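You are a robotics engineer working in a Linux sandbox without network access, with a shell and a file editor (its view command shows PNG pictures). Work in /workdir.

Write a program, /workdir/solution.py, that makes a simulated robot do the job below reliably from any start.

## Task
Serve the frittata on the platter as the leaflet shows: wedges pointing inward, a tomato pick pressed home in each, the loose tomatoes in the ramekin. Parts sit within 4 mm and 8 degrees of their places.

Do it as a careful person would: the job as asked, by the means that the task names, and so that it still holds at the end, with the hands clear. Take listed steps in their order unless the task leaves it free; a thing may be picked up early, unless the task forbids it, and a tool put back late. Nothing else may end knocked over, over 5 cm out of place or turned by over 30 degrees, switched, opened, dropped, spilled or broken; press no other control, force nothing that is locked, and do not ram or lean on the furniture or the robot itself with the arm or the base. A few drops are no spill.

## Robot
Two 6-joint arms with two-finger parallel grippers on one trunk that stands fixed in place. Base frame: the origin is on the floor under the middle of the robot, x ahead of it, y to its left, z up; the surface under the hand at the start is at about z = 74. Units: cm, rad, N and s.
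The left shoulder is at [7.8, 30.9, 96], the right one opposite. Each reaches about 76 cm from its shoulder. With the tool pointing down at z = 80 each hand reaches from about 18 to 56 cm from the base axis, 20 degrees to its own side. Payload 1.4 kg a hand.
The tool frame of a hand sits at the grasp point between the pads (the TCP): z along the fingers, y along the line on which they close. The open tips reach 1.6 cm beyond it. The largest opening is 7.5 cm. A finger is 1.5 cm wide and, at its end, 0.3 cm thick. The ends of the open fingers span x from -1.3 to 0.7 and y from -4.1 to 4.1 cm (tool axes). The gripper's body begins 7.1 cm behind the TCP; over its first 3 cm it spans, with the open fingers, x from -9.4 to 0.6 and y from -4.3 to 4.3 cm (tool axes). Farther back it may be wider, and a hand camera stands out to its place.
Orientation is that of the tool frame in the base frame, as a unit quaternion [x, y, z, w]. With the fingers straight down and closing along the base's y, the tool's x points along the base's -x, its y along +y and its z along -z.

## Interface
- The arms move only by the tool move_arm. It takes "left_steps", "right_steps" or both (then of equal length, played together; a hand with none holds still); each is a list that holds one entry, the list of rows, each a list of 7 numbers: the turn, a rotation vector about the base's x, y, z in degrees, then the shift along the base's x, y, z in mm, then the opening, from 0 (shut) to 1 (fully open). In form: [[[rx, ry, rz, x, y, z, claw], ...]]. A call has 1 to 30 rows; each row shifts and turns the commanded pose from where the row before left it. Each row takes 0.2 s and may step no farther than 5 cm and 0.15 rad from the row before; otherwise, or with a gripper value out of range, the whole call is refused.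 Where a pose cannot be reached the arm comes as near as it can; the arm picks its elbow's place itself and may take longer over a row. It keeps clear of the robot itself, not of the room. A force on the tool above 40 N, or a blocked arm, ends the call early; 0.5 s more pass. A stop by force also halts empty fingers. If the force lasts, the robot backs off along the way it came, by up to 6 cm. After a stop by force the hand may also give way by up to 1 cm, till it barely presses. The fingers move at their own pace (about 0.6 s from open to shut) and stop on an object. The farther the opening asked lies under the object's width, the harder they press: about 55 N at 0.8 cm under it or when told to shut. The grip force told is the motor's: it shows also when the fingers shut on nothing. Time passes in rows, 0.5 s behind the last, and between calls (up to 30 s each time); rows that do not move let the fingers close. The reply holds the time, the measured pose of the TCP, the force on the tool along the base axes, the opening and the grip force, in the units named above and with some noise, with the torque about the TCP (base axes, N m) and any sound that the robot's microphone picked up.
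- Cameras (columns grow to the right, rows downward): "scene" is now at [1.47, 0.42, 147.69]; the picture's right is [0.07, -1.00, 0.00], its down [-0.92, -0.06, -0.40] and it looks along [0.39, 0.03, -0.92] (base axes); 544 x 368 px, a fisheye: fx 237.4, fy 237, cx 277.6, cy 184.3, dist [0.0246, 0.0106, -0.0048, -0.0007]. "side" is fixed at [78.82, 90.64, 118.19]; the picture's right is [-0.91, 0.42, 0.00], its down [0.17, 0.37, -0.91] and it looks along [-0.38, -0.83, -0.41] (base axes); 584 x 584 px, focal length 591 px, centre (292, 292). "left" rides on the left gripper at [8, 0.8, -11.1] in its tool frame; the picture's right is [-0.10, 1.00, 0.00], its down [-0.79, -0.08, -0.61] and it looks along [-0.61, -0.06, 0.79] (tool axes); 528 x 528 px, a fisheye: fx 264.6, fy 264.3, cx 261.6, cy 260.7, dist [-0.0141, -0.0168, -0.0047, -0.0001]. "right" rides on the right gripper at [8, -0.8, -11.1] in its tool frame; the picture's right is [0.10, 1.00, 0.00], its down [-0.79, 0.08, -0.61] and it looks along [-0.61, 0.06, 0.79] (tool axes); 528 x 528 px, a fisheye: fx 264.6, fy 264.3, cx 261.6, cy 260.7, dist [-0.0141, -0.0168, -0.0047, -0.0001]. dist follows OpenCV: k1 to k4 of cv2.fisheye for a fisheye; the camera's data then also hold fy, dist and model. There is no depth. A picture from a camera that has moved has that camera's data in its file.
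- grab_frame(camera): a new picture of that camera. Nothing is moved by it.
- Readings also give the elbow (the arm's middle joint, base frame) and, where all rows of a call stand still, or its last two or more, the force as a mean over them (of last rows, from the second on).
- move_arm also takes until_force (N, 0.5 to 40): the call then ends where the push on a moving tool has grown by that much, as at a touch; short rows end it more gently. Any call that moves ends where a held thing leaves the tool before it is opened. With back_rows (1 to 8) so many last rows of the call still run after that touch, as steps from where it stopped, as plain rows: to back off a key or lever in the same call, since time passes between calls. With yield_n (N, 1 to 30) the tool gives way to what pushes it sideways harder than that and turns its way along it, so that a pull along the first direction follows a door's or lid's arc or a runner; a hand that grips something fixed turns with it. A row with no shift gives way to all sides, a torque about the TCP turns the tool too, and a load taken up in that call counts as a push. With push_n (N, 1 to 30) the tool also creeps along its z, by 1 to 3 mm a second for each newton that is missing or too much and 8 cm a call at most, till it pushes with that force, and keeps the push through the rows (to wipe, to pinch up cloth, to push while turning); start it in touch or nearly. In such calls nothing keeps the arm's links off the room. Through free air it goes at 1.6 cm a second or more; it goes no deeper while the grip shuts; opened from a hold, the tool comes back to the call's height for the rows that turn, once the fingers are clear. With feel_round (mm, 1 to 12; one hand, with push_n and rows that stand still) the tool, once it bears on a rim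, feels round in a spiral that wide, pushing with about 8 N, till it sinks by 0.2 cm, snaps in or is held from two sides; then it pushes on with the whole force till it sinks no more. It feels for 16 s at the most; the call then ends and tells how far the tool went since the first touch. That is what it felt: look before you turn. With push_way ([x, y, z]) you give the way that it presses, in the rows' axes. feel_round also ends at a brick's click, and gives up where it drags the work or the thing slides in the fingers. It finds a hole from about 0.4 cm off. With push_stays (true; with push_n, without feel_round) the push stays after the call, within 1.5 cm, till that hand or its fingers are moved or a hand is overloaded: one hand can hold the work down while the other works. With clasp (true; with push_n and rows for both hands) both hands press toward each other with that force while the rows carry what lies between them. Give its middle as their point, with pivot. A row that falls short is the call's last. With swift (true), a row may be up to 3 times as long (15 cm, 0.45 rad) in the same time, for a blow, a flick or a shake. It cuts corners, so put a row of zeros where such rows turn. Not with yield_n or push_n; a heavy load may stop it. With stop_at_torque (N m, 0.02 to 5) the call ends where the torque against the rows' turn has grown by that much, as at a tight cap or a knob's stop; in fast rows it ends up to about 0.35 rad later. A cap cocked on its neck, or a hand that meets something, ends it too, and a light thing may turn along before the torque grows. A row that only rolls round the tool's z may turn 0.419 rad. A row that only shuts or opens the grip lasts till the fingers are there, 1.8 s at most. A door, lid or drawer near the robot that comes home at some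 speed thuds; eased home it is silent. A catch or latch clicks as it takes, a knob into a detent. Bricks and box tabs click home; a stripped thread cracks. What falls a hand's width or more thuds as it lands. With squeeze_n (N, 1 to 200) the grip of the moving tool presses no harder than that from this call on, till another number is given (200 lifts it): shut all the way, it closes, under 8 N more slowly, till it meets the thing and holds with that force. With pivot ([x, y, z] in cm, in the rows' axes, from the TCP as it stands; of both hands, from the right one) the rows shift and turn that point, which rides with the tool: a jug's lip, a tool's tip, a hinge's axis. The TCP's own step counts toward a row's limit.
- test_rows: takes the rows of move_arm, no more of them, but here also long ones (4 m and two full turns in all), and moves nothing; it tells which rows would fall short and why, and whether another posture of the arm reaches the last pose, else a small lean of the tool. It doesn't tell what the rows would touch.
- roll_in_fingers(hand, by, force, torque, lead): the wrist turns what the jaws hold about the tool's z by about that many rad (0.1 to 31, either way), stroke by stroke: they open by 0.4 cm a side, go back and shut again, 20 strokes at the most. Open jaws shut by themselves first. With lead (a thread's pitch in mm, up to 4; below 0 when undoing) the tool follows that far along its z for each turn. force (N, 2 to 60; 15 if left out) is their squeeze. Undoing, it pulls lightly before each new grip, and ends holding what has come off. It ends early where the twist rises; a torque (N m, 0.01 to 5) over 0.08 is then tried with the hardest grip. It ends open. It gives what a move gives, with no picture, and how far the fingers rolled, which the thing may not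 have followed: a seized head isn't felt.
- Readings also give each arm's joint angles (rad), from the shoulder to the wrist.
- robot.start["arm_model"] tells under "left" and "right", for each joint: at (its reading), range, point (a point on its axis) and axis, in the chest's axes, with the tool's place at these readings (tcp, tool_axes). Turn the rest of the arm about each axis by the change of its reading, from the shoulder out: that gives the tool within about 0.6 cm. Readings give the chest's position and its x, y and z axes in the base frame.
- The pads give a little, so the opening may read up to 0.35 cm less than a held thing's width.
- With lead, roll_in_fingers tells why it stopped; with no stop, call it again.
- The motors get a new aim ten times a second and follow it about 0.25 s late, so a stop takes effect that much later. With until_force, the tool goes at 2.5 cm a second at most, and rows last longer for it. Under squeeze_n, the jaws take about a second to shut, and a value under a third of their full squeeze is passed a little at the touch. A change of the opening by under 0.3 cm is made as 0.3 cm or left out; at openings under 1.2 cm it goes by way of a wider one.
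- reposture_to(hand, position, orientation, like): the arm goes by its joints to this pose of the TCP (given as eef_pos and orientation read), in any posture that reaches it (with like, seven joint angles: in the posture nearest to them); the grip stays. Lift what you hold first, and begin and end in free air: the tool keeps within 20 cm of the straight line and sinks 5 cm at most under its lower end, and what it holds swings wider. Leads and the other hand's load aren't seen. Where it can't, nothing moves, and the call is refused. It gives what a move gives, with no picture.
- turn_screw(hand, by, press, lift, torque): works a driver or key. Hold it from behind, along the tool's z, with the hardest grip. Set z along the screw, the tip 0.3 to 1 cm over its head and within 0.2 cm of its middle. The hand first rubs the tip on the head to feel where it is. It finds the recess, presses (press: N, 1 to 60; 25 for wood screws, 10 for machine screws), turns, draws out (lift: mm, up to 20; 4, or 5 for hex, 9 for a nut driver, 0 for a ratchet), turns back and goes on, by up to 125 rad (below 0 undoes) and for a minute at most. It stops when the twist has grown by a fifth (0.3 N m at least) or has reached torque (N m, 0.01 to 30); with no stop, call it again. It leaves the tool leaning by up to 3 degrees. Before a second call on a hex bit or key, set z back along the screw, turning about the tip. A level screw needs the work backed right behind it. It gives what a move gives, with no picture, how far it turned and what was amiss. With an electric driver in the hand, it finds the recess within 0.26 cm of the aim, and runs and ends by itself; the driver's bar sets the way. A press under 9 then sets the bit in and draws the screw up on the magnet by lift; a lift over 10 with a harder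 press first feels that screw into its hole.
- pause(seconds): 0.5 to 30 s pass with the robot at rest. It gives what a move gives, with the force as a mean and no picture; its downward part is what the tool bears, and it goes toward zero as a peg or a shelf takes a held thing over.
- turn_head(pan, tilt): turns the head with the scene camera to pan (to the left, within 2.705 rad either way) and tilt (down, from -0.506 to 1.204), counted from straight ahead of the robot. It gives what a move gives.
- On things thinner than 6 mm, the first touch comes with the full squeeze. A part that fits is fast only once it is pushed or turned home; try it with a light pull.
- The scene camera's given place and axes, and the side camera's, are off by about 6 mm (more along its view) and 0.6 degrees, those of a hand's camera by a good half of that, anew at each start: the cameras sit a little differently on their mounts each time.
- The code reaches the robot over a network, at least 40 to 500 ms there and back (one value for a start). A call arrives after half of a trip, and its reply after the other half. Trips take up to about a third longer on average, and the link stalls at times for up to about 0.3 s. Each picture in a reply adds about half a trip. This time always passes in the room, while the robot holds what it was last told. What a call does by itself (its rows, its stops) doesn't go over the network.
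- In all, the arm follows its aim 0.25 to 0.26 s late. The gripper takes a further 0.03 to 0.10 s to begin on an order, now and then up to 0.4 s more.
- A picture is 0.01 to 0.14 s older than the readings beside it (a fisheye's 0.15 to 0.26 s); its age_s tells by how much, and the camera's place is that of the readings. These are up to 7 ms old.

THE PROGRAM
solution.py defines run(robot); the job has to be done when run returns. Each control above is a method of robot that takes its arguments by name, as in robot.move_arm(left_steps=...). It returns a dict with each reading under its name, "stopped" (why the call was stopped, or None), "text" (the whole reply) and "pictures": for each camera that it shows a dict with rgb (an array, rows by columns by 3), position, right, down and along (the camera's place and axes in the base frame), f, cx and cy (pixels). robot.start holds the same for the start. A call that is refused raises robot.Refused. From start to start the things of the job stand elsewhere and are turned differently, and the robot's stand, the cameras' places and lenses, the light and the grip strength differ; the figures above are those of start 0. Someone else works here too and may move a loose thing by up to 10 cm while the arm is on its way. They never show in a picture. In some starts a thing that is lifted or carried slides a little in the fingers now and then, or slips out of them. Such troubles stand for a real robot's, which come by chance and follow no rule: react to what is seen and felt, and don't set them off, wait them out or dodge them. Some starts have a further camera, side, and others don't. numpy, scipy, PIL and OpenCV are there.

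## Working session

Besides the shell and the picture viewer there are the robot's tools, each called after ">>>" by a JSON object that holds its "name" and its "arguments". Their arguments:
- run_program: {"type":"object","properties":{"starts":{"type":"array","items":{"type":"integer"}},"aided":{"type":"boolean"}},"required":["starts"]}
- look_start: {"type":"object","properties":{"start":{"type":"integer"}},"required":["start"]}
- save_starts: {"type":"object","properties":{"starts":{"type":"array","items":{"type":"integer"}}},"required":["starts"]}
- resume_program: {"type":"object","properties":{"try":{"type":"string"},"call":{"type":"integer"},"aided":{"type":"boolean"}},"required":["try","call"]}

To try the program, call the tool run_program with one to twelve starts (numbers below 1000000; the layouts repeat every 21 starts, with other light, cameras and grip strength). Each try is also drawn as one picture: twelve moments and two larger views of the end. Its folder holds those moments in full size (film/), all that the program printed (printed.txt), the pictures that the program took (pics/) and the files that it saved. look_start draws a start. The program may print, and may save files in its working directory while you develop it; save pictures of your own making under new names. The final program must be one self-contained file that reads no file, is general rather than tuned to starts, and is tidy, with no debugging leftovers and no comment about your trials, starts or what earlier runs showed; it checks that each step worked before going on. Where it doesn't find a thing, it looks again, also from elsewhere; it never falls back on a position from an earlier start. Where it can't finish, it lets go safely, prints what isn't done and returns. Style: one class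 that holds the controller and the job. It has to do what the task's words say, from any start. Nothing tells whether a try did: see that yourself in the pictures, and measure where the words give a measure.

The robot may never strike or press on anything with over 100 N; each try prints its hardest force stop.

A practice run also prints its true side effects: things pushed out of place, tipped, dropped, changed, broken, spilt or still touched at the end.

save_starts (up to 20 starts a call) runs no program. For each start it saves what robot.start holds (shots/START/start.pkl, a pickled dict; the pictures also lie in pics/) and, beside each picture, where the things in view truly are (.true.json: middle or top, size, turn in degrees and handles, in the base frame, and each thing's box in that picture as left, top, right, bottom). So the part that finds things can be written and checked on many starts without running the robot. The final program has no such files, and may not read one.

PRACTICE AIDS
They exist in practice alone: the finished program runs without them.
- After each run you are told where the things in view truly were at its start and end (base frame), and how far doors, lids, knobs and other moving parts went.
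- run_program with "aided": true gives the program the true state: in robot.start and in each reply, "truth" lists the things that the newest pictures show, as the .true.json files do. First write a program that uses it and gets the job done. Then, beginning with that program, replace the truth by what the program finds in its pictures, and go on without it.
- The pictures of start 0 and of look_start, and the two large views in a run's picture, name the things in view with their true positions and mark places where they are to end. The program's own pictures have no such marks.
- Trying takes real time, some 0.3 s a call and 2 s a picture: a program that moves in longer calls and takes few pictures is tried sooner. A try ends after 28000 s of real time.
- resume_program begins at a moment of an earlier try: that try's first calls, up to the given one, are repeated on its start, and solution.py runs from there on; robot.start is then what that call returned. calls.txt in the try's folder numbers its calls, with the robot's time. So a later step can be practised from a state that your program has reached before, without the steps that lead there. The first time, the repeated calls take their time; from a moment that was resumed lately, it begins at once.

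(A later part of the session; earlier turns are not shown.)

```bash
cd /workdir; cat src/a_geometry.py src/b_views.py
```

```text
"""Serves the frittata as the leaflet shows it.

The hands' cameras survey the table, and the same pictures calibrate the arms. The far side of the
platter is out of reach, so a hand draws it nearer first. The ramekin, the tomatoes, the wedges and
the picks then go onto it in the leaflet's order.
Lengths are in cm, angles in rad, forces in N; a pose is a 4 x 4 matrix in the base frame.
"""
import itertools
import re
from collections import Counter
from types import SimpleNamespace as Record

import cv2
import numpy as np
from scipy import ndimage
from scipy.spatial import ConvexHull
from scipy.spatial.transform import Rotation

HANDS = ("left", "right")
TABLE = 74.0
UP = np.array([0.0, 0.0, 1.0])
DOWNWARD = np.diag([-1.0, 1.0, -1.0])
SECTOR = np.pi / 3
deg = np.radians


# ---------------------------------------------------------------- geometry

def norm(v):
    return np.linalg.norm(v, axis=-1)


def unit(v):
    return np.asarray(v, float) / (norm(v)[..., None] + 1e-12)


def wrap(angle, period=2 * np.pi):
    return (angle + period / 2) % period - period / 2


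def heading(v):
    return np.arctan2(v[..., 1], v[..., 0])


def polar(angle):
    return np.stack([np.cos(angle), np.sin(angle), np.zeros_like(angle)], -1)


def about(axis, angle):
    """Rotation matrices about one of the coordinate axes."""
    out = np.zeros(np.shape(angle) + (3, 3))
    i, j = (axis + 1) % 3, (axis + 2) % 3
    out[..., axis, axis] = 1
    out[..., i, i] = out[..., j, j] = np.cos(angle)
    out[..., j, i] = np.sin(angle)
    out[..., i, j] = -np.sin(angle)
    return out


def turn(vector):
    return Rotation.from_rotvec(vector).as_matrix()


def turn_between(a, b):
    """The least rotation that takes direction a to direction b."""
    return turn(unit(np.cross(a, b)) * np.arccos(np.clip(unit(a) @ unit(b), -1, 1)))


def pose(rotation, position):
    out = np.zeros(np.broadcast_shapes(np.shape(rotation)[:-2], np.shape(position)[:-1]) + (4, 4))
    out[..., :3, :3], out[..., :3, 3], out[..., 3, 3] = rotation, position, 1
    return out


def rot(frame):
    return frame[..., :3, :3]


def pos(frame):
    return frame[..., :3, 3]


def inverse(frame):
    back = np.swapaxes(rot(frame), -1, -2)
    return pose(back, -(back @ frame[..., :3, 3:])[..., 0])


def apply(frame, points):
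    """Points of a frame, given in its parent; many frames take a list of points each."""
    offset = pos(frame) if np.ndim(points) == 1 or frame.ndim == 2 else pos(frame)[..., None, :]
    return np.asarray(points, float) @ np.swapaxes(rot(frame), -1, -2) + offset


def shifted(frame, by):
    return pose(rot(frame), pos(frame) + by)


def nudged(frame, twist):
    """The frame turned about its origin by twist[:3] and shifted by twist[3:]."""
    return pose(turn(twist[:3]) @ rot(frame), pos(frame) + twist[3:])


def twist_to(a, b):
    return np.r_[Rotation.from_matrix(rot(b) @ rot(a).T).as_rotvec(), pos(b) - pos(a)]


def placed(rotation, local, point):
    """Poses with these rotations that bring their own point `local` to `point`."""
    return pose(rotation, point - (rotation @ np.asarray(local, float)[..., None])[..., 0])


def grid(*axes):
    return [a.ravel() for a in np.meshgrid(*axes, indexing="ij")]


def tool_rotation(yaw, bank, tilt):
    """Fingers down; tilt leans them away from the camera, bank lifts one finger over the other."""
    return about(2, yaw) @ about(0, bank) @ about(1, -np.asarray(tilt)) @ DOWNWARD


def backed(tool, height):
    """The tool drawn back between its fingers' faces, as steeply as can be."""
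    closing = tool[..., :3, 1]
    return shifted(tool, height * unit(UP - closing * closing[..., 2:]))


def eased(count):
    t = np.arange(1, count + 1) / count
    return 1 - (1 - t) ** 2 * (1 + 2 * t)


def steady(count):
    steps = np.minimum(np.arange(1, count + 1), np.arange(count, 0, -1)).clip(0, 8)
    return np.cumsum(steps) / steps.sum()


# ---------------------------------------------------------------- arms

STIFFNESS = np.array([80.0, 80.0, 80.0, 10.0, 10.0, 10.0])
FULL_GAP = 7.5
# How an arm departs from its readings: joint offsets, sag per N m, play, the camera's seat, the base's place.
FLAW_MEAN = np.r_[0, -5, -3, -10, 0, 0, 0, 0.85, -0.15, 6, 0, 7, -2, [0] * 14] / 1e3
FLAW_SPREAD = np.r_[8, 8, 8, 35, 30, 30, 0.1, 0.5, 0.6, 3, 8, 5, 1, [0.4] * 5, [5] * 3, [300] * 3, [3000] * 3] / 1e3
# How far a joint trails its command, in mrad: constant, friction, load, friction under load.
LAG_MEAN = np.array([[0, 8, 0, 0], [-2, 10.5, -0.4, 2.4], [-3, 11, 0, 1.5], [0, 19, 0, 3], [0, 19, 0, 0], [0, 16, 0, 0]])
LAG_SPREAD = np.array([2, 3, 0.3, 0.4] * 6)
# At rest only the turntable keeps some of its drive, which holds it to one side of its play.
REST_DRIVE = np.array([0.35, 0, 0, 0, 0, 0])
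# How well the commanded pose is known after the robot has set it to the measured one, in (mm, mrad) squared.
OFFSET_DOUBT = np.diag([2.0, 2, 2, 6, 6, 6]) ** 2
# By how much a joint misses a small step, as it sticks and slips.
JITTER = np.array([1.2, 4, 5, 4, 3, 3]) / 1e3


def read_arm(start, hand):
    """The arm's dimensions and limits: a turntable, three parallel joints, a side joint and a roll."""
    model, used = start["arm_model"][hand], [0, 1, 3, 4, 5, 6]
    chest = np.round(start["chest position"], 1)
    point, axis, at = (np.array(model[key], float)[used] for key in ("point", "axis", "at"))
    point += chest
    tool, outward = np.array(model["tool_axes"]).T, np.cross(axis[1], UP)
    sign = np.sign([axis[0, 2], 1, 1, 1, axis[4] @ outward, -axis[5] @ tool[:, 2]])
    forearm = point[3] - point[2]
    bend = at[1] + at[2] - np.arctan2(forearm @ outward, forearm[2])
    zero = np.array([0, 0, bend, -bend, np.pi / 2, 0])
    reach = np.linalg.lstsq(np.c_[axis[4], -axis[5]], point[5] - point[4], rcond=None)[0][0]
    wrist = point[4] + reach * axis[4]
    limits = (np.array(model["range"])[used] - zero[:, None]) * sign[:, None]
    arm = Record(name=hand, base=np.r_[point[0, :2], point[1, 2]], flaws=FLAW_MEAN, slack=np.zeros(6),
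                 low=limits.min(1), high=limits.max(1),
                 links=[(point[1] - point[0]) @ outward, norm(point[2] - point[1]), norm(forearm), norm(wrist - point[3])],
                 tcp=(np.array(model["tcp"]) + chest - wrist) @ tool)
    # Whatever the flaws are, together they leave the fingertips within millimetres of their reading at the start.
    q = (at - zero) * sign
    lever = 100 * jacobian(arm, q)[:3]
    drift = np.hstack([lever, lever * joint_loads(arm, q), np.zeros((3, 12)), np.eye(3)])
    arm.flaws = arm.flaw_mean = np.r_[FLAW_MEAN[:24], -drift @ FLAW_MEAN]
    arm.flaw_hold = np.diag(FLAW_SPREAD ** -2) + drift.T @ drift / 0.3 ** 2
    return arm


def skeleton(arm, q):
    """Shoulder, elbow, end of the forearm, wrist and the tool's pose."""
    outward, pitch = polar(q[..., 0]), np.cumsum(q[..., 1:4], -1)
    joints = [arm.base + arm.flaws[24:] + arm.links[0] * outward]
    for i in range(3):
        along = np.sin(pitch[..., i, None]) * outward + np.cos(pitch[..., i, None]) * UP
        joints.append(joints[-1] + arm.links[i + 1] * along)
    rotation = (about(2, q[..., 0]) @ about(1, pitch[..., 2] - np.pi) @ about(0, q[..., 4])
                @ about(2, q[..., 5]) @ DOWNWARD)
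    return (*joints, pose(rotation, joints[-1] + rotation @ arm.tcp))


def tool_pose(arm, q):
    return skeleton(arm, q)[-1]


def joint_angles(arm, tool):
    wrist = pos(tool) - rot(tool) @ arm.tcp - arm.base - arm.flaws[24:]
    yaw = heading(wrist)
    m = about(2, -yaw) @ rot(tool) @ DOWNWARD
    pitch = np.arctan2(m[..., 0, 2], m[..., 2, 2]) + np.pi
    offset, upper, fore, link = arm.links
    x = norm(wrist[..., :2]) - offset - link * np.sin(pitch)
    z = wrist[..., 2] - link * np.cos(pitch)
    elbow = np.arccos(np.clip((x * x + z * z - upper ** 2 - fore ** 2) / (2 * upper * fore), -1, 1))
    shoulder = np.arctan2(x, z) - np.arctan2(fore * np.sin(elbow), upper + fore * np.cos(elbow))
    return np.stack([yaw, shoulder, elbow, pitch - shoulder - elbow, -np.arcsin(np.clip(m[..., 1, 2], -1, 1)),
                     np.arctan2(m[..., 1, 0], m[..., 1, 1])], -1)


def read_angles(arm, tool):
    """The joint angles that belong to a pose as the robot reports it."""
    return joint_angles(arm, shifted(tool, arm.flaws[24:]))


def joint_room(arm, q):
    """How far the joints are from their stops and the elbow from being stretched; below 0 is too near."""
    return np.minimum(np.minimum(q - arm.low, arm.high - q).min(-1) - 0.09, q[..., 2] - 0.28)


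def joint_loads(arm, q):
    """The torque of gravity on each joint, in N m."""
    shoulder, elbow, end, wrist, tool = skeleton(arm, q)
    centres = np.array([(shoulder + elbow) / 2, (elbow + end) / 2, (end + wrist) / 2, wrist + rot(tool) @ [0.3, 0, 5.5]])
    weights = np.outer([1.3, 1.0, 0.45, 0.9], -0.0981 * UP)
    across = polar(q[0] + np.pi / 2)
    side = about(2, q[0]) @ about(1, q[1:4].sum() - np.pi)[:, 0]
    hinges = [(shoulder, across, 0), (elbow, across, 1), (end, across, 2), (wrist, side, 3), (wrist, -tool[:3, 2], 3)]
    return np.array([0] + [np.cross(centres[i:] - at, weights[i:]).sum(0) @ axis for at, axis, i in hinges])


def joint_flaws(flaws, loads, way):
    """True joint angles less their readings."""
    return flaws[:6] + flaws[6:12] * loads + flaws[12:18] * way


def jacobian(arm, q, point=(0, 0, 0)):
    """Per joint: the shift of a point of the tool in m, then the tool's turn in its own axes."""
    here, there = tool_pose(arm, q), tool_pose(arm, q + 1e-4 * np.eye(6))
    shift = (apply(there, point) - apply(here, point)) / 100
    return np.hstack([shift, Rotation.from_matrix(rot(here).T @ rot(there)).as_rotvec()]).T * 1e4


def trim(arm, q, goal, point):
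    """A small step toward a pose, judged at a point of the tool, by only those joints that are worth their jitter."""
    tool, weights = tool_pose(arm, q), np.array([1, 1, 0.5, 3, 3, 3])
    lack = weights * np.r_[apply(goal, point) - apply(tool, point), twist_to(tool, goal)[:3] @ rot(tool)]
    levers = (weights * [100, 100, 100, 1, 1, 1])[:, None] * jacobian(arm, q, point)
    choices = np.array(list(itertools.product((0, 1), repeat=6)))
    steps = np.linalg.pinv(levers * choices[:, None]) @ lack
    return steps[np.argmin(norm(lack - steps @ levers.T) ** 2 + choices @ (norm(levers.T) * JITTER) ** 2 + norm(steps) ** 2)]


def lag_terms(arm, q, way):
    """What the trailing of the joints is linear in: their friction, and an offset of the commanded pose."""
    loads, terms = joint_loads(arm, q), np.zeros((6, 30))
    for j in range(6):
        terms[j, 4 * j:4 * j + 4] = 1, way[j], loads[j], way[j] * abs(loads[j])
    jac = jacobian(arm, q)
    terms[:, 24:] = np.linalg.solve(jac.T @ jac + 1e-4 * np.eye(6), jac.T)
    return terms


def command_for(arm, reading, drive):
    """The command under which the joints stand at a reading, driven by these shares of their friction."""
    return reading + lag_terms(arm, reading, drive) @ arm.lag / 1e3


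# ---------------------------------------------------------------- shapes

def ring(radius, z, count=32):
    return radius * polar(np.arange(count) * 2 * np.pi / count) + z * UP


def convex(points, tint=None, radius=None, hollow=False):
    """A convex part; one with a tint is looked for in pictures, one with a radius is a ball."""
    points = np.asarray(points, float)
    middle = points.mean(0)
    return Record(points=points, tint=tint, radius=radius, hollow=hollow, middle=middle, size=norm(points - middle).max(),
                  planes=np.unique(ConvexHull(points).equations.round(4), axis=0))


def ball(radius, tint=None, at=0.0):
    rings = [ring(radius * np.cos(a), radius * np.sin(a), 10) for a in deg([-75, -45, -15, 15, 45, 75])]
    return convex(at + np.vstack(rings), tint, radius)


def prism(corners, bottom, top, tint=None):
    return convex([[x, y, z] for z in (bottom, top) for x, y in corners], tint)


def dish(low_radius, bottom, high_radius, top, tint, count):
    return convex(np.vstack([ring(low_radius, bottom, count), ring(high_radius, top, count)]), tint, hollow=True)


def slab(length, width, height, corner, tint):
    arcs = [(np.sign(np.cos(a)) * (length / 2 - corner) + corner * np.cos(a), np.sign(np.sin(a)) * (width / 2 - corner) + corner * np.sin(a))
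            for a in deg(np.add.outer([0, 90, 180, 270], [1, 30, 60, 89]).ravel())]
    return prism(arcs, 0, height, tint)


def pick_parts(at):
    """A tomato, the green slice under it, the stick and its knob."""
    return [ball(1.17, "red", at), convex(at + np.vstack([ring(1.33, -1.82), ring(1.33, -1.28)]), "green"),
            convex(at + np.vstack([ring(0.14, 3.3, 6), ring(0.14, -2.9, 6), PICK_TIP])), ball(0.35, None, at + 3.37 * UP)]


RIM = 14.71
FLOOR = 0.8
WEDGE_PLACE = 9.08
# Half of a wedge's outline, at mid height and at its faces; the edges between are rounded off.
WEDGE_OUTLINE = np.array([[(-4.32, 0.05), (-4.18, 0.235), (3.85, 2.485), (4.02, 2.39), (4.27, 1.2), (4.36, 0)],
                          [(-4.23, 0.01), (-4.13, 0.15), (3.8, 2.4), (3.94, 2.34), (4.18, 1.2), (4.27, 0)]])
HOLE = np.array([1.35, 0.0, 1.3])
HEEL = np.array([4.2, 0.0, -1.3])
PICK_TIP = np.array([0.0, 0.0, -3.85])
PICK_SEAT = HOLE + 1.85 * UP
SHAPES = {
    "platter": [dish(13.85, 0.2, RIM, 1.63, "white", 120), dish(3.72, FLOOR, 3.72, 1.3, None, 32)],
    "board": [slab(23.6, 22.6, 1.2, 2.0, "brown")],
    "holder": [slab(8.8, 15.0, 2.5, 0.6, "brown")],
    "tray": [slab(4.8, 21.8, 0.6, 1.6, "white")],
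    "ramekin": [dish(3.5, 0.07, 4.3, 3.34, "blue", 48)],
    "tomato": [ball(1.17, "red")],
    "wedge": [convex([(x, side * y, z) for i, z in ((1, -1.24), (0, -1.15), (0, 1.18), (1, 1.27))
                      for x, y in WEDGE_OUTLINE[i] for side in (1, -1)], "egg")],
    "pick": pick_parts(0.0),
}
PIERCED_WEDGE = SHAPES["wedge"] + pick_parts(PICK_SEAT)
# Hollow things as lines in their section (radius, height, radius, height, half thickness).
SECTIONS = {"platter": [(0, 0.4, 13.5, 0.4, 0.35), (13.8, 0.3, 14.35, 1.2, 0.38), (3.88, 0.4, 3.88, 1.0, 0.2)],
            "ramekin": [(0, 0.2, 3.2, 0.2, 0.2), (3.2, 0.2, 4.1, 3.2, 0.2)]}

# A finger from its tip backward: z, front edge, back edge, thickness.
FINGER = np.array([[1.6, 0.55, 0.0, 0.3], [0.9, 0.62, -0.7, 0.38], [0.0, 0.7, -1.7, 0.5], [-0.8, 0.75, -2.55, 0.7],
                   [-2.0, 0.8, -3.9, 1.25], [-3.5, 0.9, -5.5, 1.95], [-5.0, 1.0, -8.5, 2.6], [-6.5, 1.0, -9.0, 2.6]])
PAD = np.array([0.05, 0.0, 1.0])
FINGERTIP = np.array([0.2, 0.0, 1.3])
FINGER_PARTS = [(side, convex([[x, side * y, z] for z, front, back, thick in rows for x in (front, back) for y in (0, thick)]))
                for side in (1, -1) for rows in (FINGER[:4], FINGER[3:6], FINGER[5:] * [1, 1, 0.6, 1])]
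FINGER_EDGES = np.array([[np.interp(-z, -FINGER[:, 0], FINGER[:, i]), 0, z] for i in (1, 2) for z in np.arange(1.6, -2.5, -0.1)])
PALM_PARTS = [prism([(-9.4, -4.5), (-9.4, 4.5), (0.9, 4.5), (0.9, -4.5)], -10, -6.5), prism(ring(3.2, 0, 12)[:, :2] - [4.4, 0], -20, -8)]
< truncated lines 344-419 >
...D_WEDGE)



# ---------------------------------------------------------------- pictures

# A pixel is described by how yellow, how red and how bright it is; a tint is a direction in that space.
TINTS = {"red": (0, 1, 0), "egg": (1, -1.5, 0), "green": (0.4, -1, 0), "blue": (-1, 0, -0.2), "white": (-1, 0, 0),
         "brown": (0, 4, -0.1)}
# By how much a tint must exceed the table's to count at all, and to count in full.
RAMPS = {"red": (0.3, 0.6), "egg": (0.08, 0.25), "green": (0.04, 0.14), "blue": (0.5, 0.65), "white": (0.06, 0.18),
         "brown": (0.05, 0.3)}
LENS_CIRCLE = 272
JOINT_SLACK = 0.0025
EDGE_DOUBT = 0.8


def camera_pose(picture):
    axes = np.array([picture[key] for key in ("right", "down", "along")]).T
    return pose(Rotation.from_matrix(axes).as_matrix(), picture["position"])


def make_view(picture, arm, other):
    """A picture of a hand's camera, with its colours, its place and how far the robot lets it see."""
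    red, green, blue = cv2.split(np.log(cv2.GaussianBlur(picture["rgb"].astype(np.float32), (0, 0), 0.7) + 4))
    view = Record(arm=arm, rgb=picture["rgb"], colour=cv2.merge([(red + green) / 2 - blue, red - green, (red + green + blue) / 3]),
                  focal=np.array([picture["f"], picture["fy"]]), centre=np.array([picture["cx"], picture["cy"]]),
                  dist=picture["dist"], reading=read_angles(arm, camera_pose(picture) @ inverse(arm.seat)),
                  way=arm.way, slack=np.zeros(6))
    view.loads = joint_loads(arm, view.reading)
    view.tool, view.eye = mounted(view, arm.flaws)
    height, width = view.rgb.shape[:2]
    pixels = np.stack(np.meshgrid(np.arange(1, width, 2.0), np.arange(1, height, 2.0)), -1)
    rays = rays_of(view, pixels.reshape(-1, 2))
    depth = np.where(norm(pixels - view.centre).ravel() < LENS_CIRCLE, np.inf, 0)
    for part, frame in hand_parts(view.tool, arm.gap) + hand_parts(true_pose(other), other.gap):
        depth = np.minimum(depth, entry(part, frame, pos(view.eye), rays, 0.2))
    mount = apply(true_pose(other), [[2, 0, -12], [8, 0, -12]]), (3, 3)
    for spheres in (link_spheres(arm, view.reading), link_spheres(other, true_angles(other)), mount):
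        for centre, radius in zip(*spheres):
            depth = np.minimum(depth, ball_entry(centre - pos(view.eye), radius + 0.5, rays))
    view.depth = np.pad(depth.reshape(pixels.shape[:2])[2:-2, 2:-2], 2).astype(np.float32)
    return view


def mounted(view, flaws):
    """The poses of the tool and of the camera, had the arm these flaws."""
    tool = tool_pose(view.arm, view.reading + joint_flaws(flaws, view.loads, view.way) + view.slack)
    tool = shifted(tool, flaws[24:] - view.arm.flaws[24:])
    return tool, tool @ view.arm.seat @ pose(turn(flaws[18:21]), flaws[21:24])


def remount(views):
    """Forgets what a fit has told of the hands' own places in these views."""
    for view in views:
        view.slack = np.zeros(6)
        view.tool, view.eye = mounted(view, view.arm.flaws)


def lens(view, angle):
    return 1 + np.polyval([*view.dist[::-1], 0], angle ** 2)


def project(view, points):
    local = (points - pos(view.eye)) @ rot(view.eye)
    aside = norm(local[..., :2]) + 1e-9
    angle = np.arctan2(aside, local[..., 2])
    return local[..., :2] * (angle * lens(view, np.minimum(angle, 1.2)) / aside)[..., None] * view.focal + view.centre


def rays_of(view, pixels):
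    flat = (pixels - view.centre) / view.focal
    angle = bent = norm(flat)
    for _ in range(4):
        angle = bent / lens(view, np.minimum(angle, 1.2))
    return np.c_[unit(flat) * np.sin(angle)[:, None], np.cos(angle)] @ rot(view.eye).T


def sample(image, pixels, mode=cv2.INTER_LINEAR):
    """The image's values at any array of pixels."""
    count = pixels.size // 2
    rows = np.resize((pixels - 0.5).astype(np.float32), (count // 512 + 1, 512, 2))
    values = cv2.remap(image, rows, None, mode, borderMode=cv2.BORDER_REPLICATE)
    return values.reshape(-1, *image.shape[2:])[:count].reshape(pixels.shape[:-1] + image.shape[2:]).astype(np.float32)


def ball_entry(centre, radius, rays):
    along = rays @ centre
    inside = radius ** 2 - centre @ centre + along ** 2
    return np.where((inside > 0) & (along > 0), along - np.sqrt(np.abs(inside)), np.inf)


def entry(part, frame, eye, rays, pad=0.0):
    """How far rays from the eye go until they enter the part."""
    eye, rays = apply(inverse(frame), eye), rays @ rot(frame)
    if part.radius:
        return ball_entry(part.middle - eye, part.radius + pad, rays)
    out = np.full(len(rays), np.inf)
    aside = part.middle - eye
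    near = norm(np.cross(rays, aside)) < part.size + pad + 0.5
    slope = rays[near] @ part.planes[:, :3].T + 1e-9
    cut = -(part.planes[:, :3] @ eye + part.planes[:, 3] - pad) / slope
    first, last = np.where(slope < 0, cut, 0).max(1, initial=0), np.where(slope > 0, cut, np.inf).min(1, initial=np.inf)
    through_opening = part.hollow & (np.abs(eye[2] + first * rays[near, 2] - part.points[:, 2].max() - pad) < 0.01)
    out[near] = np.where(first < last, np.where(through_opening, last, first), np.inf)
    return out


def in_sight(view, points, blockers=(), pad=0.03):
    """The pixels of points, and which of the points neither the robot nor a blocking part hides."""
    pixels, away = project(view, points), points - pos(view.eye)
    seen = sample(view.depth, pixels / 2, cv2.INTER_NEAREST) > norm(away)
    for part, frame in blockers:
        if seen.any():
            seen[seen] = entry(part, frame, pos(view.eye), unit(away[seen]), pad) > norm(away[seen])
    return pixels, seen


def outline(part, eye):
    """Points on the part's silhouette as seen from the eye, with their tangents."""
    count = int(np.clip(14 * part.size + 20, 36, 130))
    ahead = unit(part.middle - eye)
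    right = unit(np.cross(ahead, [0.3, 0.5, 0.8]))
    down = np.cross(ahead, right)
    if part.radius:
        sine, circle = min(part.radius / norm(part.middle - eye), 1), ring(1, 0, count)[:, :2]
        return (part.middle + part.radius * (np.sqrt(1 - sine ** 2) * circle @ [right, down] - sine * ahead),
                circle @ [down, -right])
    away = part.points - eye
    flat = away @ np.c_[right, down] / np.maximum(away @ ahead, 0.01)[:, None]
    hull = part.points[cv2.convexHull(flat.astype(np.float32), returnPoints=False)[:, 0]]
    sides = np.roll(hull, -1, 0) - hull
    ends = np.r_[0, np.cumsum(norm(unit(hull + sides - eye) - unit(hull - eye)))]
    spots = (np.arange(count) + 0.5) / count * ends[-1]
    k = np.searchsorted(ends, spots) - 1
    return hull[k] + sides[k] * ((spots - ends[k]) / np.diff(ends)[k])[:, None], unit(sides[k])


def peaks(responses, steps):
    """Where each row has its maximum, between samples, and how high that is."""
    i, rows = np.clip(responses.argmax(1), 1, len(steps) - 2), np.arange(len(responses))
    before, top, after = responses[rows, i - 1], responses[rows, i], responses[rows, i + 1]
    return steps[i] + np.clip((before - after) / np.minimum(2 * (before - 2 * top + after), -1e-9), -1, 1) * (steps[1] - steps[0]), top


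def shade(view, tint, pixels):
    """How strongly pixels show a tint, with no heed to shades that lie far beyond its range."""
    low, high = RAMPS[tint]
    return np.clip((sample(view.colour, pixels) - view.arm.table) @ TINTS[tint], 2 * low - high, 2 * high - low)


def find_edges(view, tint, pixels, normals, width):
    """Along each normal: the offset at which the tint ends, and how sharply it does."""
    steps = np.arange(-2.5 * width - 2, 2.5 * width + 2.01, 0.5)
    lines = pixels[:, None] + steps[:, None] * normals[:, None]
    lines = lines + np.array([-1, 0, 1])[:, None, None, None] * (normals[:, None, ::-1] * [1, -1])
    shades, rgb = shade(view, tint, lines).mean(0), sample(view.rgb, lines).mean(0)
    drop = np.pad(shades[:, :-6] - shades[:, 6:], ((0, 0), (3, 3)))
    rough, strength = peaks(drop * np.exp(-0.5 * (steps / (1.5 * width)) ** 2), steps)
    change = np.pad(norm(rgb[:, :-4] - rgb[:, 4:]), ((0, 0), (2, 2)))
    return peaks(change * np.exp(-0.5 * ((steps - rough[:, None]) / 1.5) ** 2), steps)[0], strength


def best_shift(view, pieces, reach):
    """The shift in the picture, within reach, that lays the pieces of an outline best on the edges of their tints."""
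    shifts = np.stack(grid(*[np.arange(-reach, reach + 1, 2.0)] * 2), -1)
    drop = np.hstack([shade(view, tint, pixels + shifts[:, None] - 3 * normals) - shade(view, tint, pixels + shifts[:, None] + 3 * normals)
                      for _, pixels, normals, tint in pieces])
    return shifts[np.argmax(np.clip(drop, -0.3, 0.3).mean(1) - 0.03 * (norm(shifts) / reach) ** 2)]


def trace(view, thing, width, others=(), reach=0):
    """The visible outline of a thing: its own points, where the picture shows them, the normals, the contrast."""
    eye, own = apply(inverse(thing.pose), pos(view.eye)), [part for part in thing.parts if part.tint]
    pieces = []
    for part in own:
        points, tangents = outline(part, eye)
        spot = unit(apply(thing.pose, part.middle) - pos(view.eye))
        blockers = [(other, thing.pose) for other in own if other is not part]
        for other, frame in others:
            away = apply(frame, other.middle) - pos(view.eye)
            if norm(np.cross(away, spot)) < other.size + part.size * norm(away) / norm(part.middle - eye) + 0.5:
                blockers.append((other, frame))
        pixels, seen = in_sight(view, apply(thing.pose, points), blockers, 0.025 * width)
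        for other, frame in blockers:
            # No edge shows against a background of the same tint.
            if other.tint == part.tint and not part.hollow:
                seen &= np.isinf(entry(other, frame, pos(view.eye), unit(apply(thing.pose, points) - pos(view.eye)), 0.025 * width))
        normals = unit(project(view, apply(thing.pose, points + 0.02 * tangents)) - pixels)[:, ::-1] * [1, -1]
        normals *= np.sign((normals * (pixels - project(view, apply(thing.pose, part.middle)))).sum(1))[:, None]
        if seen.any():
            pieces.append((points[seen], pixels[seen], normals[seen], part.tint))
    if sum(len(piece[0]) for piece in pieces) < 10:
        return None
    points, pixels, normals = (np.concatenate([piece[i] for piece in pieces]) for i in range(3))
    shift = best_shift(view, pieces, reach) if reach else 0
    offsets, strength = np.hstack([find_edges(view, tint, at + shift, out, width) for _, at, out, tint in pieces])
    return Record(view=view, thing=thing, points=points, pixels=pixels + shift + offsets[:, None] * normals,
                  normals=normals, strength=strength)


def misses(sighting):
    """By how many pixels the outline misses the edges, and how that changes as its points move."""
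    points = apply(sighting.thing.pose, sighting.points)
    errors = ((project(sighting.view, points + np.vstack([[0, 0, 0], 1e-3 * np.eye(3)])[:, None]) - sighting.pixels) * sighting.normals).sum(-1)
    return errors[0], points, (errors[1:] - errors[0]).T * 1e3


def on_edge(sighting):
    errors, _, slopes = misses(sighting)
    return (np.abs(errors) < 0.9 + 0.04 * norm(slopes)) & (sighting.strength > 0.08)


def adjust(views, things, widths, others=(), reach=0, arms=()):
    """Fits the poses of things to their outlines in the views; given arms, it fits their flaws as well.

    Each thing is held to thing.anchor with thing.hold, a weight matrix on its twist. It gets thing.due,
    the number of its outline's points in sight, thing.shown, those that lie on an edge, their share, thing.match,
    and thing.sides, the number of views that bear it out.
    """
    spans = [slice(6 * i, 6 * i + 6) for i in range(len(things))]
    first = 6 * len(things)
    flaw_spans = {arm.name: np.arange(27) + first + 27 * i for i, arm in enumerate(arms)}
    slack_spans = [np.arange(6) + first + 27 * len(arms) + 6 * i for i in range(len(views) if arms else 0)]
    size = first + 27 * len(arms) + 6 * len(slack_spans)
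    for width in widths:
        sightings = [(i, j, trace(view, thing, width, parts_of([t for t in [*things, *others] if t is not thing]), reach))
                     for i, view in enumerate(views) for j, thing in enumerate(things)]
        sightings = [entry for entry in sightings if entry[2]]
        for loose in (8, 3, 1.5, 1, 1) if reach else (2, 1, 1):
            normal, pull = 1e-6 * np.eye(size), np.zeros(size)
            for thing, span in zip(things, spans):
                normal[span, span] += thing.hold
                pull[span] -= thing.hold @ twist_to(thing.anchor, thing.pose)
            for arm in arms:
                span = flaw_spans[arm.name]
                normal[np.ix_(span, span)] += arm.flaw_hold
                pull[span] -= arm.flaw_hold @ (arm.flaws - arm.flaw_mean)
            levers = []
            for view, span in zip(views, slack_spans):
                normal[span, span] += JOINT_SLACK ** -2
                pull[span] -= view.slack / JOINT_SLACK ** 2
                lever = np.array([twist_to(view.eye, mounted(view, view.arm.flaws + step)[1]) for step in 1e-5 * np.eye(27)]).T * 1e5
                levers.append(np.hstack([lever, lever[:, :6]]))
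            for i, j, sighting in sightings:
                errors, points, slopes = misses(sighting)
                terms, index = np.hstack([np.cross(points - pos(things[j].pose), slopes), slopes]), np.r_[spans[j]]
                if arms:
                    terms = np.hstack([terms, -np.hstack([np.cross(points - pos(views[i].eye), slopes), slopes]) @ levers[i]])
                    index = np.r_[index, flaw_spans[views[i].arm.name], slack_spans[i]]
                weights = np.clip(sighting.strength / 0.15, 0, 1) / (1 + (errors / (0.6 * width * loose)) ** 2) / width ** 2
                # A whole outline may be found a little too wide or too narrow, which tells nothing of its distance.
                weights = np.diag(weights) - np.outer(weights, weights) / (weights.sum() + EDGE_DOUBT ** -2)
                normal[np.ix_(index, index)] += terms.T @ weights @ terms
                pull[index] -= terms.T @ weights @ errors
            step = np.linalg.solve(normal, pull)
            for thing, span in zip(things, spans):
                thing.pose = nudged(thing.pose, step[span])
            for arm in arms:
                arm.flaws = arm.flaws + step[flaw_spans[arm.name]]
            for view, span in zip(views, slack_spans):
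                view.slack = view.slack + step[span]
                view.tool, view.eye = mounted(view, view.arm.flaws)
        reach = 0
    for thing in things:
        hits = [on_edge(sighting) for _, _, sighting in sightings if sighting.thing is thing]
        thing.shown, thing.due = sum(hit.sum() for hit in hits), sum(len(hit) for hit in hits)
        thing.match, thing.sides = thing.shown / max(thing.due, 1), sum(hit.sum() > 9 and hit.mean() > 0.5 for hit in hits)
    return sightings
```

```bash
cd /workdir; sed -n 340,420p src/a_geometry.py; cat src/b_wfind.py
```

```text
FINGER_PARTS = [(side, convex([[x, side * y, z] for z, front, back, thick in rows for x in (front, back) for y in (0, thick)]))
                for side in (1, -1) for rows in (FINGER[:4], FINGER[3:6], FINGER[5:] * [1, 1, 0.6, 1])]
FINGER_EDGES = np.array([[np.interp(-z, -FINGER[:, 0], FINGER[:, i]), 0, z] for i in (1, 2) for z in np.arange(1.6, -2.5, -0.1)])
PALM_PARTS = [prism([(-9.4, -4.5), (-9.4, 4.5), (0.9, 4.5), (0.9, -4.5)], -10, -6.5), prism(ring(3.2, 0, 12)[:, :2] - [4.4, 0], -20, -8)]


def hand_spheres():
    """The hand as rows of x, y, z, radius, and the side to which each one moves as the fingers open."""
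    rows = []
    for z in np.r_[1.6:-1:-0.5, -1.5:-7:-1.0]:
        front, back, thick = (np.interp(-z, -FINGER[:, 0], FINGER[:, i]) for i in (1, 2, 3))
        for x in np.linspace(back, front, 2 + int((front - back) / (0.8 if z > -1 else 1.5))):
            rows += [(x, side * y, z, 0 if z > -1 else 0.15, side) for side in (1, -1) for y in (0, thick)]
    rows += [(x, y, z, 1.2, 0) for x, y, z in zip(*grid(np.linspace(-8.4, -0.2, 6), np.linspace(-3.5, 3.5, 5), [-7.4, -9.3]))]
    rows += [(-4.4, 0, z, 3.6, 0) for z in (-11.5, -14, -16.5)] + [(x, 0, -12, 1.2, 0) for x in (0, 2, 4, 6)]
    return np.array(rows + [(8.9, y, -12, 1.7, 0) for y in (-0.8, 0.8)])


HAND = hand_spheres()


def hand_points(tool, gap, spheres=HAND):
    return apply(tool, spheres[:, :3] + np.multiply.outer(np.multiply.outer(gap, spheres[:, 4] / 2), [0, 1, 0]))


def true_angles(arm, reading=None, way=None):
    reading, way = (arm.reading, arm.way) if reading is None else (reading, way)
    return reading + joint_flaws(arm.flaws, joint_loads(arm, reading), way) + arm.slack


def true_pose(arm):
    return tool_pose(arm, true_angles(arm))


def hand_parts(tool, gap):
    fingers = [(part, tool @ pose(np.eye(3), [0, side * gap / 2, 0])) for side, part in FINGER_PARTS]
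    return fingers + [(part, tool) for part in PALM_PARTS]


def link_spheres(arm, q):
    """Centres and radii of spheres that fill the arm's links."""
    shoulder, elbow, end, wrist, _ = skeleton(arm, q)
    spans = [(shoulder, elbow, (0.4, 0.6, 0.8, 1.0), 5.0), (elbow, end, (0.2, 0.4, 0.6, 0.8), 4.8), (end, wrist, (0, 0.6), 4.2)]
    return (np.stack([a + t * (b - a) for a, b, steps, _ in spans for t in steps], -2),
            np.array([radius for _, _, steps, radius in spans for _ in steps]))


def arm_spheres(arm, q):
    """A coarse hull of a whole arm, to keep the two arms apart."""
    links, radii = link_spheres(arm, q)
    hand = [[-4.4, 0, -14], [-4.2, 0, -7], [-1, 0, -1], [7, 0, -12]]
    return np.concatenate([links, apply(tool_pose(arm, q), hand)], -2), np.r_[radii, 5, 7.5, 5, 4]


def distance_to(thing, points):
    """Signed distance from points to a thing, good up to a few cm."""
    local = apply(inverse(thing.pose), points)
    if thing.kind in SECTIONS:
        flat, out = np.c_[norm(local[:, :2]), local[:, 2]], []
        for r0, z0, r1, z1, thick in SECTIONS[thing.kind]:
            offset, span = flat - [r0, z0], np.array([r1 - r0, z1 - z0])
            out.append(norm(offset - np.outer(np.clip(offset @ span / (span @ span), 0, 1), span)) - thick)
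        if thing.kind == "platter":
            aside = flat[:, 0] * np.sin(wrap(heading(local), SECTOR))
            out.append(norm(np.c_[aside, flat[:, 0] - np.clip(flat[:, 0], 4, 14), np.maximum(flat[:, 1] - 0.95, 0)]) - 0.25)
        return np.min(out, 0)
    return np.min([norm(local - part.middle) - part.radius if part.radius
                   else (local @ part.planes[:, :3].T + part.planes[:, 3]).max(1) for part in thing.parts], 0)


def parts_of(things):
    return [(part, thing.pose) for thing in things for part in thing.parts]


def corners(thing):
    return np.vstack([part.points for part in thing.parts])


def pierced(thing):
    return len(thing.parts) == len(PIERCED_WEDGE)



# ---------------------------------------------------------------- finding things

CELL = 0.4
TURN_TIE = 0.02
MAP = np.stack(np.meshgrid(np.arange(20, 90, CELL), np.arange(-64, 74, CELL), [TABLE], indexing="ij"), -1)[:, :, 0]
EVERYWHERE = np.ones(MAP.shape[:2], bool)
COUNTS = {"platter": 1, "board": 1, "holder": 1, "tray": 1, "ramekin": 1, "tomato": 4, "wedge": 6, "pick": 6}
FIXTURES = ("platter", "board", "holder", "tray")
# The heights above the table at which the origin of a thing lies when it rests flat.
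RESTS = {"ramekin": (0, FLOOR), "tomato": (1.19, 1.19 + FLOOR, 1.59 + FLOOR), "pick": (1.19,), "wedge": (1.3, 1.3 + FLOOR, 2.5)}
LEAST_MATCH = {"wedge": 0.72, "tomato": 0.55, "ramekin": 0.6}
ON_ITS_SIDE = about(0, np.pi / 2) @ about(2, deg(15.6))
YAWS = about(2, deg(np.arange(0, 360, 10)))
# How a kind is searched for: the levels at which the views are merged, the heights of its origin, its rotations.
SEARCHES = {
    "platter": ((1.0,), (0,), YAWS[:1]), "ramekin": ((1.0, 2.6), (0,), YAWS[:1]), "board": ((1.1,), (0,), YAWS[:18]),
    "holder": ((2.3,), (0,), YAWS[:18]), "tray": ((0.5,), (0,), YAWS[:18]),
    "tomato": (np.arange(1.2, 6, 0.8), np.arange(1.2, 6, 0.8), YAWS[:1]),
    "wedge": ((0.7, 1.9, 3.1, 4.3), (1.3, 2.5), np.concatenate([YAWS, YAWS @ ON_ITS_SIDE])),
}


def tie(thing, tilt, yaw, aside, height, anchor=None):
    """Says how well the pose of a thing is known."""
    thing.anchor = thing.pose if anchor is None else anchor
    thing.hold = np.diag(np.array([tilt, tilt, yaw, aside, aside, height]) ** -2.0)
    return thing


def make_thing(kind, frame):
    thing = Record(kind=kind, parts=SHAPES[kind], pose=frame, match=0.0, shown=0, due=0, sides=0, tries=0,
                   home=False, inspected=False, hole_seen=False)
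    return tie(thing, *{"wedge": (0.2, 0.3, 2, 0.8), "pick": (0.3, 0.3, 2, 0.8), "tomato": (0.01, 0.01, 2, 0.8),
                        "ramekin": (0.03, 0.01, 2, 0.4)}.get(kind, (0.002, 0.2, 3, 0.02)))


def let_rest(thing, height=0.8):
    """Ties a thing to the surface under it if it seems to lie flat on it, and else loosely to its height."""
    rests = TABLE + np.array(RESTS.get(thing.kind, [0]))
    rest = rests[np.argmin(np.abs(rests - thing.pose[2, 3]))]
    rolls = thing.kind in ("tomato", "pick")
    if thing.kind == "pick":
        # Its knob lies on the table at the lowest.
        axis, slope = thing.pose[:3, 2], -0.26 - 0.3 * max(thing.pose[2, 3] - rests[0], 0)
        if axis[2] < slope:
            thing.pose = pose(turn_between(axis, polar(heading(axis)) + slope * UP) @ rot(thing.pose), pos(thing.pose))
    tilt, yaw = {"tomato": (0.001, 0.001), "ramekin": (0.05, 0.001), "platter": (0.05, 0.001)}.get(thing.kind, (0.3, 0.3))
    near = abs(rest - max(thing.pose[2, 3], rests[0])) < (0.4 if thing.kind == "ramekin" else 0.22)
    if near and (rolls or thing.pose[2, 2] > np.cos(deg(4))):
        level = rot(thing.pose) if rolls else about(2, heading(thing.pose[:3, 0]))
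        return tie(thing, tilt if rolls else 0.003, yaw, 2, 0.03, pose(level, [*thing.pose[:2, 3], rest]))
    return tie(thing, tilt, yaw, 2, height)


def fall(thing):
    """How far a thing falls when it is let go."""
    rests = TABLE + np.array(RESTS[thing.kind])
    return 0 if on_its_side(thing) else thing.pose[2, 3] - rests[rests < thing.pose[2, 3] + 0.3].max(initial=rests[0])


def table_colour(views):
    """The colour of the table in one camera; most of the near half of the map is bare."""
    colours = []
    for view in views:
        pixels, seen = in_sight(view, MAP[5:105:3, 50:290:3])
        colours.append(sample(view.colour, pixels[seen]))
    return np.median(np.concatenate(colours), 0)


def shares(views, points, tint, blockers=()):
    """The share of the views that show a tint at each point; near and steep views count most."""
    total, weights = 0, 1e-4
    for view in views:
        pixels, seen = in_sight(view, points, blockers)
        away, colour = points - pos(view.eye), sample(view.colour, pixels) - view.arm.table
        weight = seen * (np.abs(away[..., 2]) + 2) / norm(away) ** 2
        total, weights = total + weight * np.interp(colour @ TINTS[tint], RAMPS[tint], (0, 1)), weights + weight
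    return total / weights


def likely_poses(layers, kind, rotations, heights):
    """Poses at which a shape fills a volume of shares, with little around it: clusters of rivals, best first."""
    part = SHAPES[kind][0]
    steps = CELL * np.arange(-int(part.size / CELL) - 4, int(part.size / CELL) + 5)
    patch = np.stack(np.meshgrid(steps, steps, [0], indexing="ij"), -1)[:, :, 0]
    frames, scores = [], []
    for rotation, height in itertools.product(rotations, heights):
        local = np.array([patch + (level - height) * UP for level in layers]) @ rotation
        depth = (local @ part.planes[:, :3].T + part.planes[:, 3]).max(-1)
        inside, around = (depth < 0) & (depth > -3), (depth > 0.2) & (depth < 1.3)
        around &= (np.array(list(layers)) > height + (part.points @ rotation[2]).min())[:, None, None]
        if inside.any():
            kernels = inside / inside.sum() - 0.8 * around / around.sum()
            scores.append(sum(cv2.filter2D(share, -1, kernel, borderType=cv2.BORDER_CONSTANT) for share, kernel in zip(layers.values(), kernels)))
            frames.append(pose(rotation, height * UP))
    scores, frames = np.array(scores), np.array(frames)
    best = scores.max(0)
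    tops = np.argwhere((best == ndimage.maximum_filter(best, 7)) & (best > 0.1))
    clusters = []
    for i, j in sorted(tops, key=lambda top: -best[tuple(top)]):
        window = np.s_[max(i - 5, 0):i + 6, max(j - 5, 0):j + 6]
        local = scores[:, window[0], window[1]].reshape(len(frames), -1)
        rivals = []
        for k in np.argsort(-local.max(1)):
            frame = shifted(frames[k], MAP[window].reshape(-1, 3)[local[k].argmax()])
            if local[k].max() < 0.75 * best[i, j] or len(rivals) == 4:
                break
            if all(norm(twist_to(frame, rival) * [2, 2, 2, 0.6, 0.6, 1]) > 1 for rival in rivals):
                rivals.append(frame)
        clusters.append(rivals)
    return clusters


def pick_through(views, centre, blockers=()):
    """The pose of a pick with its tomato here that best explains the green around it, and how green that is."""
    yaw, rise = grid(deg(np.arange(0, 360, 10)), deg([-90, -65, -40, -15, 10, 35, 60, 90]))
    frames = pose(about(2, yaw) @ about(1, np.pi / 2 - rise), centre)
    slices = apply(frames, np.vstack([ring(1.1, -1.55, 12), ring(0.5, -1.8, 4)]))
    green = shares(views, slices, "green", [*blockers, (SHAPES["tomato"][0], frames[0])]).mean(-1)
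    return frames[green.argmax()], green.max()


def fitted(views, kind, frames, others):
    """The thing that fits the views best, from these first guesses at its pose."""
    rivals = []
    for frame in frames:
        rivals.append(make_thing(kind, frame))
        if kind in FIXTURES:
            adjust(views, rivals[-1:], (6, 4), others, reach=24)
        adjust(views, rivals[-1:], (4, 2, 1.2), others, reach=6)
        if rivals[-1].match > 0.8:
            break
    return max(rivals, key=lambda thing: thing.match * thing.shown ** 0.25)


def candidates(views, kind, known=(), area=EVERYWHERE):
    """Clusters of poses in an area of the map at which the views suggest a further thing of this kind."""
    (levels, heights, rotations), tint = SEARCHES[kind], SHAPES[kind][0].tint
    blockers = [(part, frame) for part, frame in parts_of(known) if part.tint in (tint, "blue")]
    layers = {level: np.zeros(area.shape, np.float32) for level in levels}
    for level, layer in layers.items():
        layer[area] = shares(views, MAP[area] + level * UP, tint, blockers)
    return likely_poses(layers, kind, rotations, heights)


def find_things(views, known, area=EVERYWHERE):
    """The things in the views that are not among the known ones."""
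    things = list(known)
    for kinds in (("ramekin",), ("wedge",), ("board",), ("holder",), ("tray",), ("tomato", "pick")):
        clusters = candidates(views, kinds[0], things, area) if any(missing(things, kind) for kind in kinds) else []
        for rivals in clusters[:40]:
            if any(missing(things, kind) for kind in kinds) and not taken(things, kinds[0], rivals[0]):
                thing = fitted(views, kinds[0], rivals, things)
                if "pick" in kinds:
                    frame, green = pick_through(views, pos(thing.pose), parts_of(things))
                    thing = fitted(views, "pick", [frame], things) if green > 0.35 else thing
                if missing(things, thing.kind) and plausible(views, thing, things):
                    thing.pose = let_rest(thing).anchor
                    things.append(thing)
    return things[len(known):]


def missing(things, kind):
    return COUNTS[kind] - sum(thing.kind == kind or (kind == "pick" and pierced(thing)) for thing in things)


def taken(things, kind, frame):
    """Whether a thing of this kind would lie in one of the things."""
    middle = apply(frame, [SHAPES[kind][0].middle])
    size, round_thing = SHAPES[kind][0].size, kind in ("tomato", "pick")
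    return any(distance_to(thing, middle)[0] < (0.9 if round_thing else 0.2)
               or (thing.kind == kind and norm(pos(thing.pose) - pos(frame)) < 0.6 * size)
               for thing in things if round_thing or thing.kind not in ("tomato", "pick"))


def plausible(views, thing, others):
    """Whether a fitted thing lies on the edges, is filled with its tint and has a place of its own."""
    part = thing.parts[0]
    inner = apply(thing.pose, part.middle + 0.75 * (part.points - part.middle))
    filled = shares(views, inner, part.tint, parts_of(others)).mean() if thing.kind in ("wedge", "tomato") else 1
    return (thing.match > LEAST_MATCH.get(thing.kind, 0.5) and thing.sides > 1 and filled > 0.55
            and -0.5 < apply(thing.pose, part.points)[:, 2].min() - TABLE < (5.5 if thing.kind == "pick" else 4)
            and not taken(others, thing.kind, thing.pose))


def align_ribs(views, platter, others):
    """Turns the model of the platter onto its ribs, which show as light strips between dark lines. Faint ones tell only of a large turn."""
    turns = deg(np.arange(-31, 31.1, 0.5))
    rib, radius = grid(np.arange(6) * SECTOR, np.arange(6.0, 13.5))
    tops, aside = radius[:, None] * polar(turns[:, None] + rib) + 1.2 * UP, 0.4 * polar(turns[:, None] + rib + np.pi / 2)
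    contrast = 0
    for view in views:
        pixels, seen = in_sight(view, apply(platter.pose, np.array([tops, tops + aside, tops - aside])), parts_of(others))
        middle, left, right = sample(view.colour, pixels)[..., 2]
        contrast += (np.clip(2 * np.minimum(middle - left, middle - right), -0.1, 0.4) * seen.all(0)).sum(1)
    (found,), (strength,) = peaks(contrast[None], turns)
    if strength > 3 or (strength > 1 and abs(found) > deg(4.5)):
        platter.pose = platter.pose @ pose(about(2, found), np.zeros(3))


def hole_depth(views, frame, others):
    """How much darker than its surroundings the spot of the hole is on a wedge in this pose; 0 if no view shows it."""
    spots = HOLE + np.vstack([[0, 0, 0], ring(0.13, 0, 6)])[:, None] + np.vstack([[0, 0, 0], ring(0.55, 0, 8)])
    total, weights = 0, 0.02
    for view in views:
        pixels, seen = in_sight(view, apply(frame, spots), parts_of(others))
        light, away = sample(view.colour, pixels)[..., 2], pos(view.eye) - apply(frame, HOLE)
        weight = seen.all() * max(unit(away) @ frame[:3, 2] - 0.25, 0) * (20 / norm(away)) ** 2
        total, weights = total + weight * (np.percentile(light[:, 1:], 25, axis=1) - light[:, 0]).max(), weights + weight
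    return total / weights


def among(thing, things):
    return any(thing is other for other in things)


def but(things, *left_out):
    return [thing for thing in things if not among(thing, left_out)]


def hold_still(thing, loose, leeway=0.1):
    """Ties a thing to its pose, so that a single view moves it across the line of sight but not along it."""
    if loose:
        return let_rest(thing, min(4 * leeway, 0.8))
    if thing.kind in FIXTURES:
        return tie(thing, 0.001, 0.001, leeway, 0.01, let_rest(thing).anchor)
    return tie(thing, 0.2 * leeway, 0.2 * leeway, leeway, 0.05)


def held_by_sides(thing, tool):
    return thing.kind == "wedge" and apply(inverse(thing.pose) @ tool, PAD)[2] < PICK_SEAT[2] - 0.7


def pin_depth(thing, view):
    """Ties the turn of what is between a hand's pads and its distance from the camera; one picture may tell too little of them."""
    pad = apply(view.tool, PAD)
    sight = unit(pad - pos(view.eye))
    lever = np.r_[np.cross(pad - pos(thing.pose), sight), sight]
    thing.hold = thing.hold + np.outer(lever, lever) / 0.03 ** 2 + np.diag([1, 1, 1, 0, 0, 0]) / TURN_TIE ** 2
    return thing


def find_platter(views, things, arms):
    """Fits the platter and the arms' flaws to the views, where it was or else where they suggest; tells whether it is there."""
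    known = [thing for thing in things if thing.kind == "platter"]
    for platter in known or [make_thing("platter", rivals[0]) for rivals in candidates(views, "platter")[:6]]:
        adjust(views, [platter], (6, 4, 2.5, 1.5), but(things, platter), reach=30, arms=arms)
        if known or (platter.match > 0.45 and platter.sides > 3):
            things[:] = [platter, *but(things, platter)]
            return True
        for arm in arms:
            arm.flaws = arm.flaw_mean
        remount(views)
    return False


def make_out(views, things, arms):
    """Adds what the views show to the things; the better the things are known, the better the arms' flaws are."""
    for _ in range(4 if find_platter(views, things, arms) else 0):
        new = find_things(views, things)
        things += new
        rough = [thing for thing in things if thing.kind in FIXTURES[1:]]
        for widths in (2, 1.2, 1), (1,):
            adjust(views, [let_rest(thing) for thing in but(things, *rough)], widths, rough, arms=arms)
        adjust(views, rough, (3, 2, 1.2), but(things, *rough), reach=6)
        if not new or not any(missing(things, kind) for kind in COUNTS):
            break


def vanished(thing, things):
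    """Whether the last fit of a known thing had it in sight and did not find it, or found one of the others."""
    if thing.kind not in FIXTURES and taken(but(things, thing), thing.kind, thing.pose):
        return True
    return thing.due > 16 and thing.match < 0.6 * LEAST_MATCH.get(thing.kind, 0.6)


def clearly_seen(thing):
    return thing.shown > 14 and thing.match > 0.8 * LEAST_MATCH.get(thing.kind, 0.6)


def still_there(views, things, arms):
    """Those of the things that the views show where they were."""
    if things:
        adjust(views, [hold_still(thing, False) for thing in things], (3, 1.5), arms=arms)
    for thing in things:
        adjust(views, [hold_still(thing, thing.kind == "tomato" or not thing.home)], (3, 1.5), but(things, thing), reach=6)
        if vanished(thing, things):
            things = but(things, thing)
    return things
```

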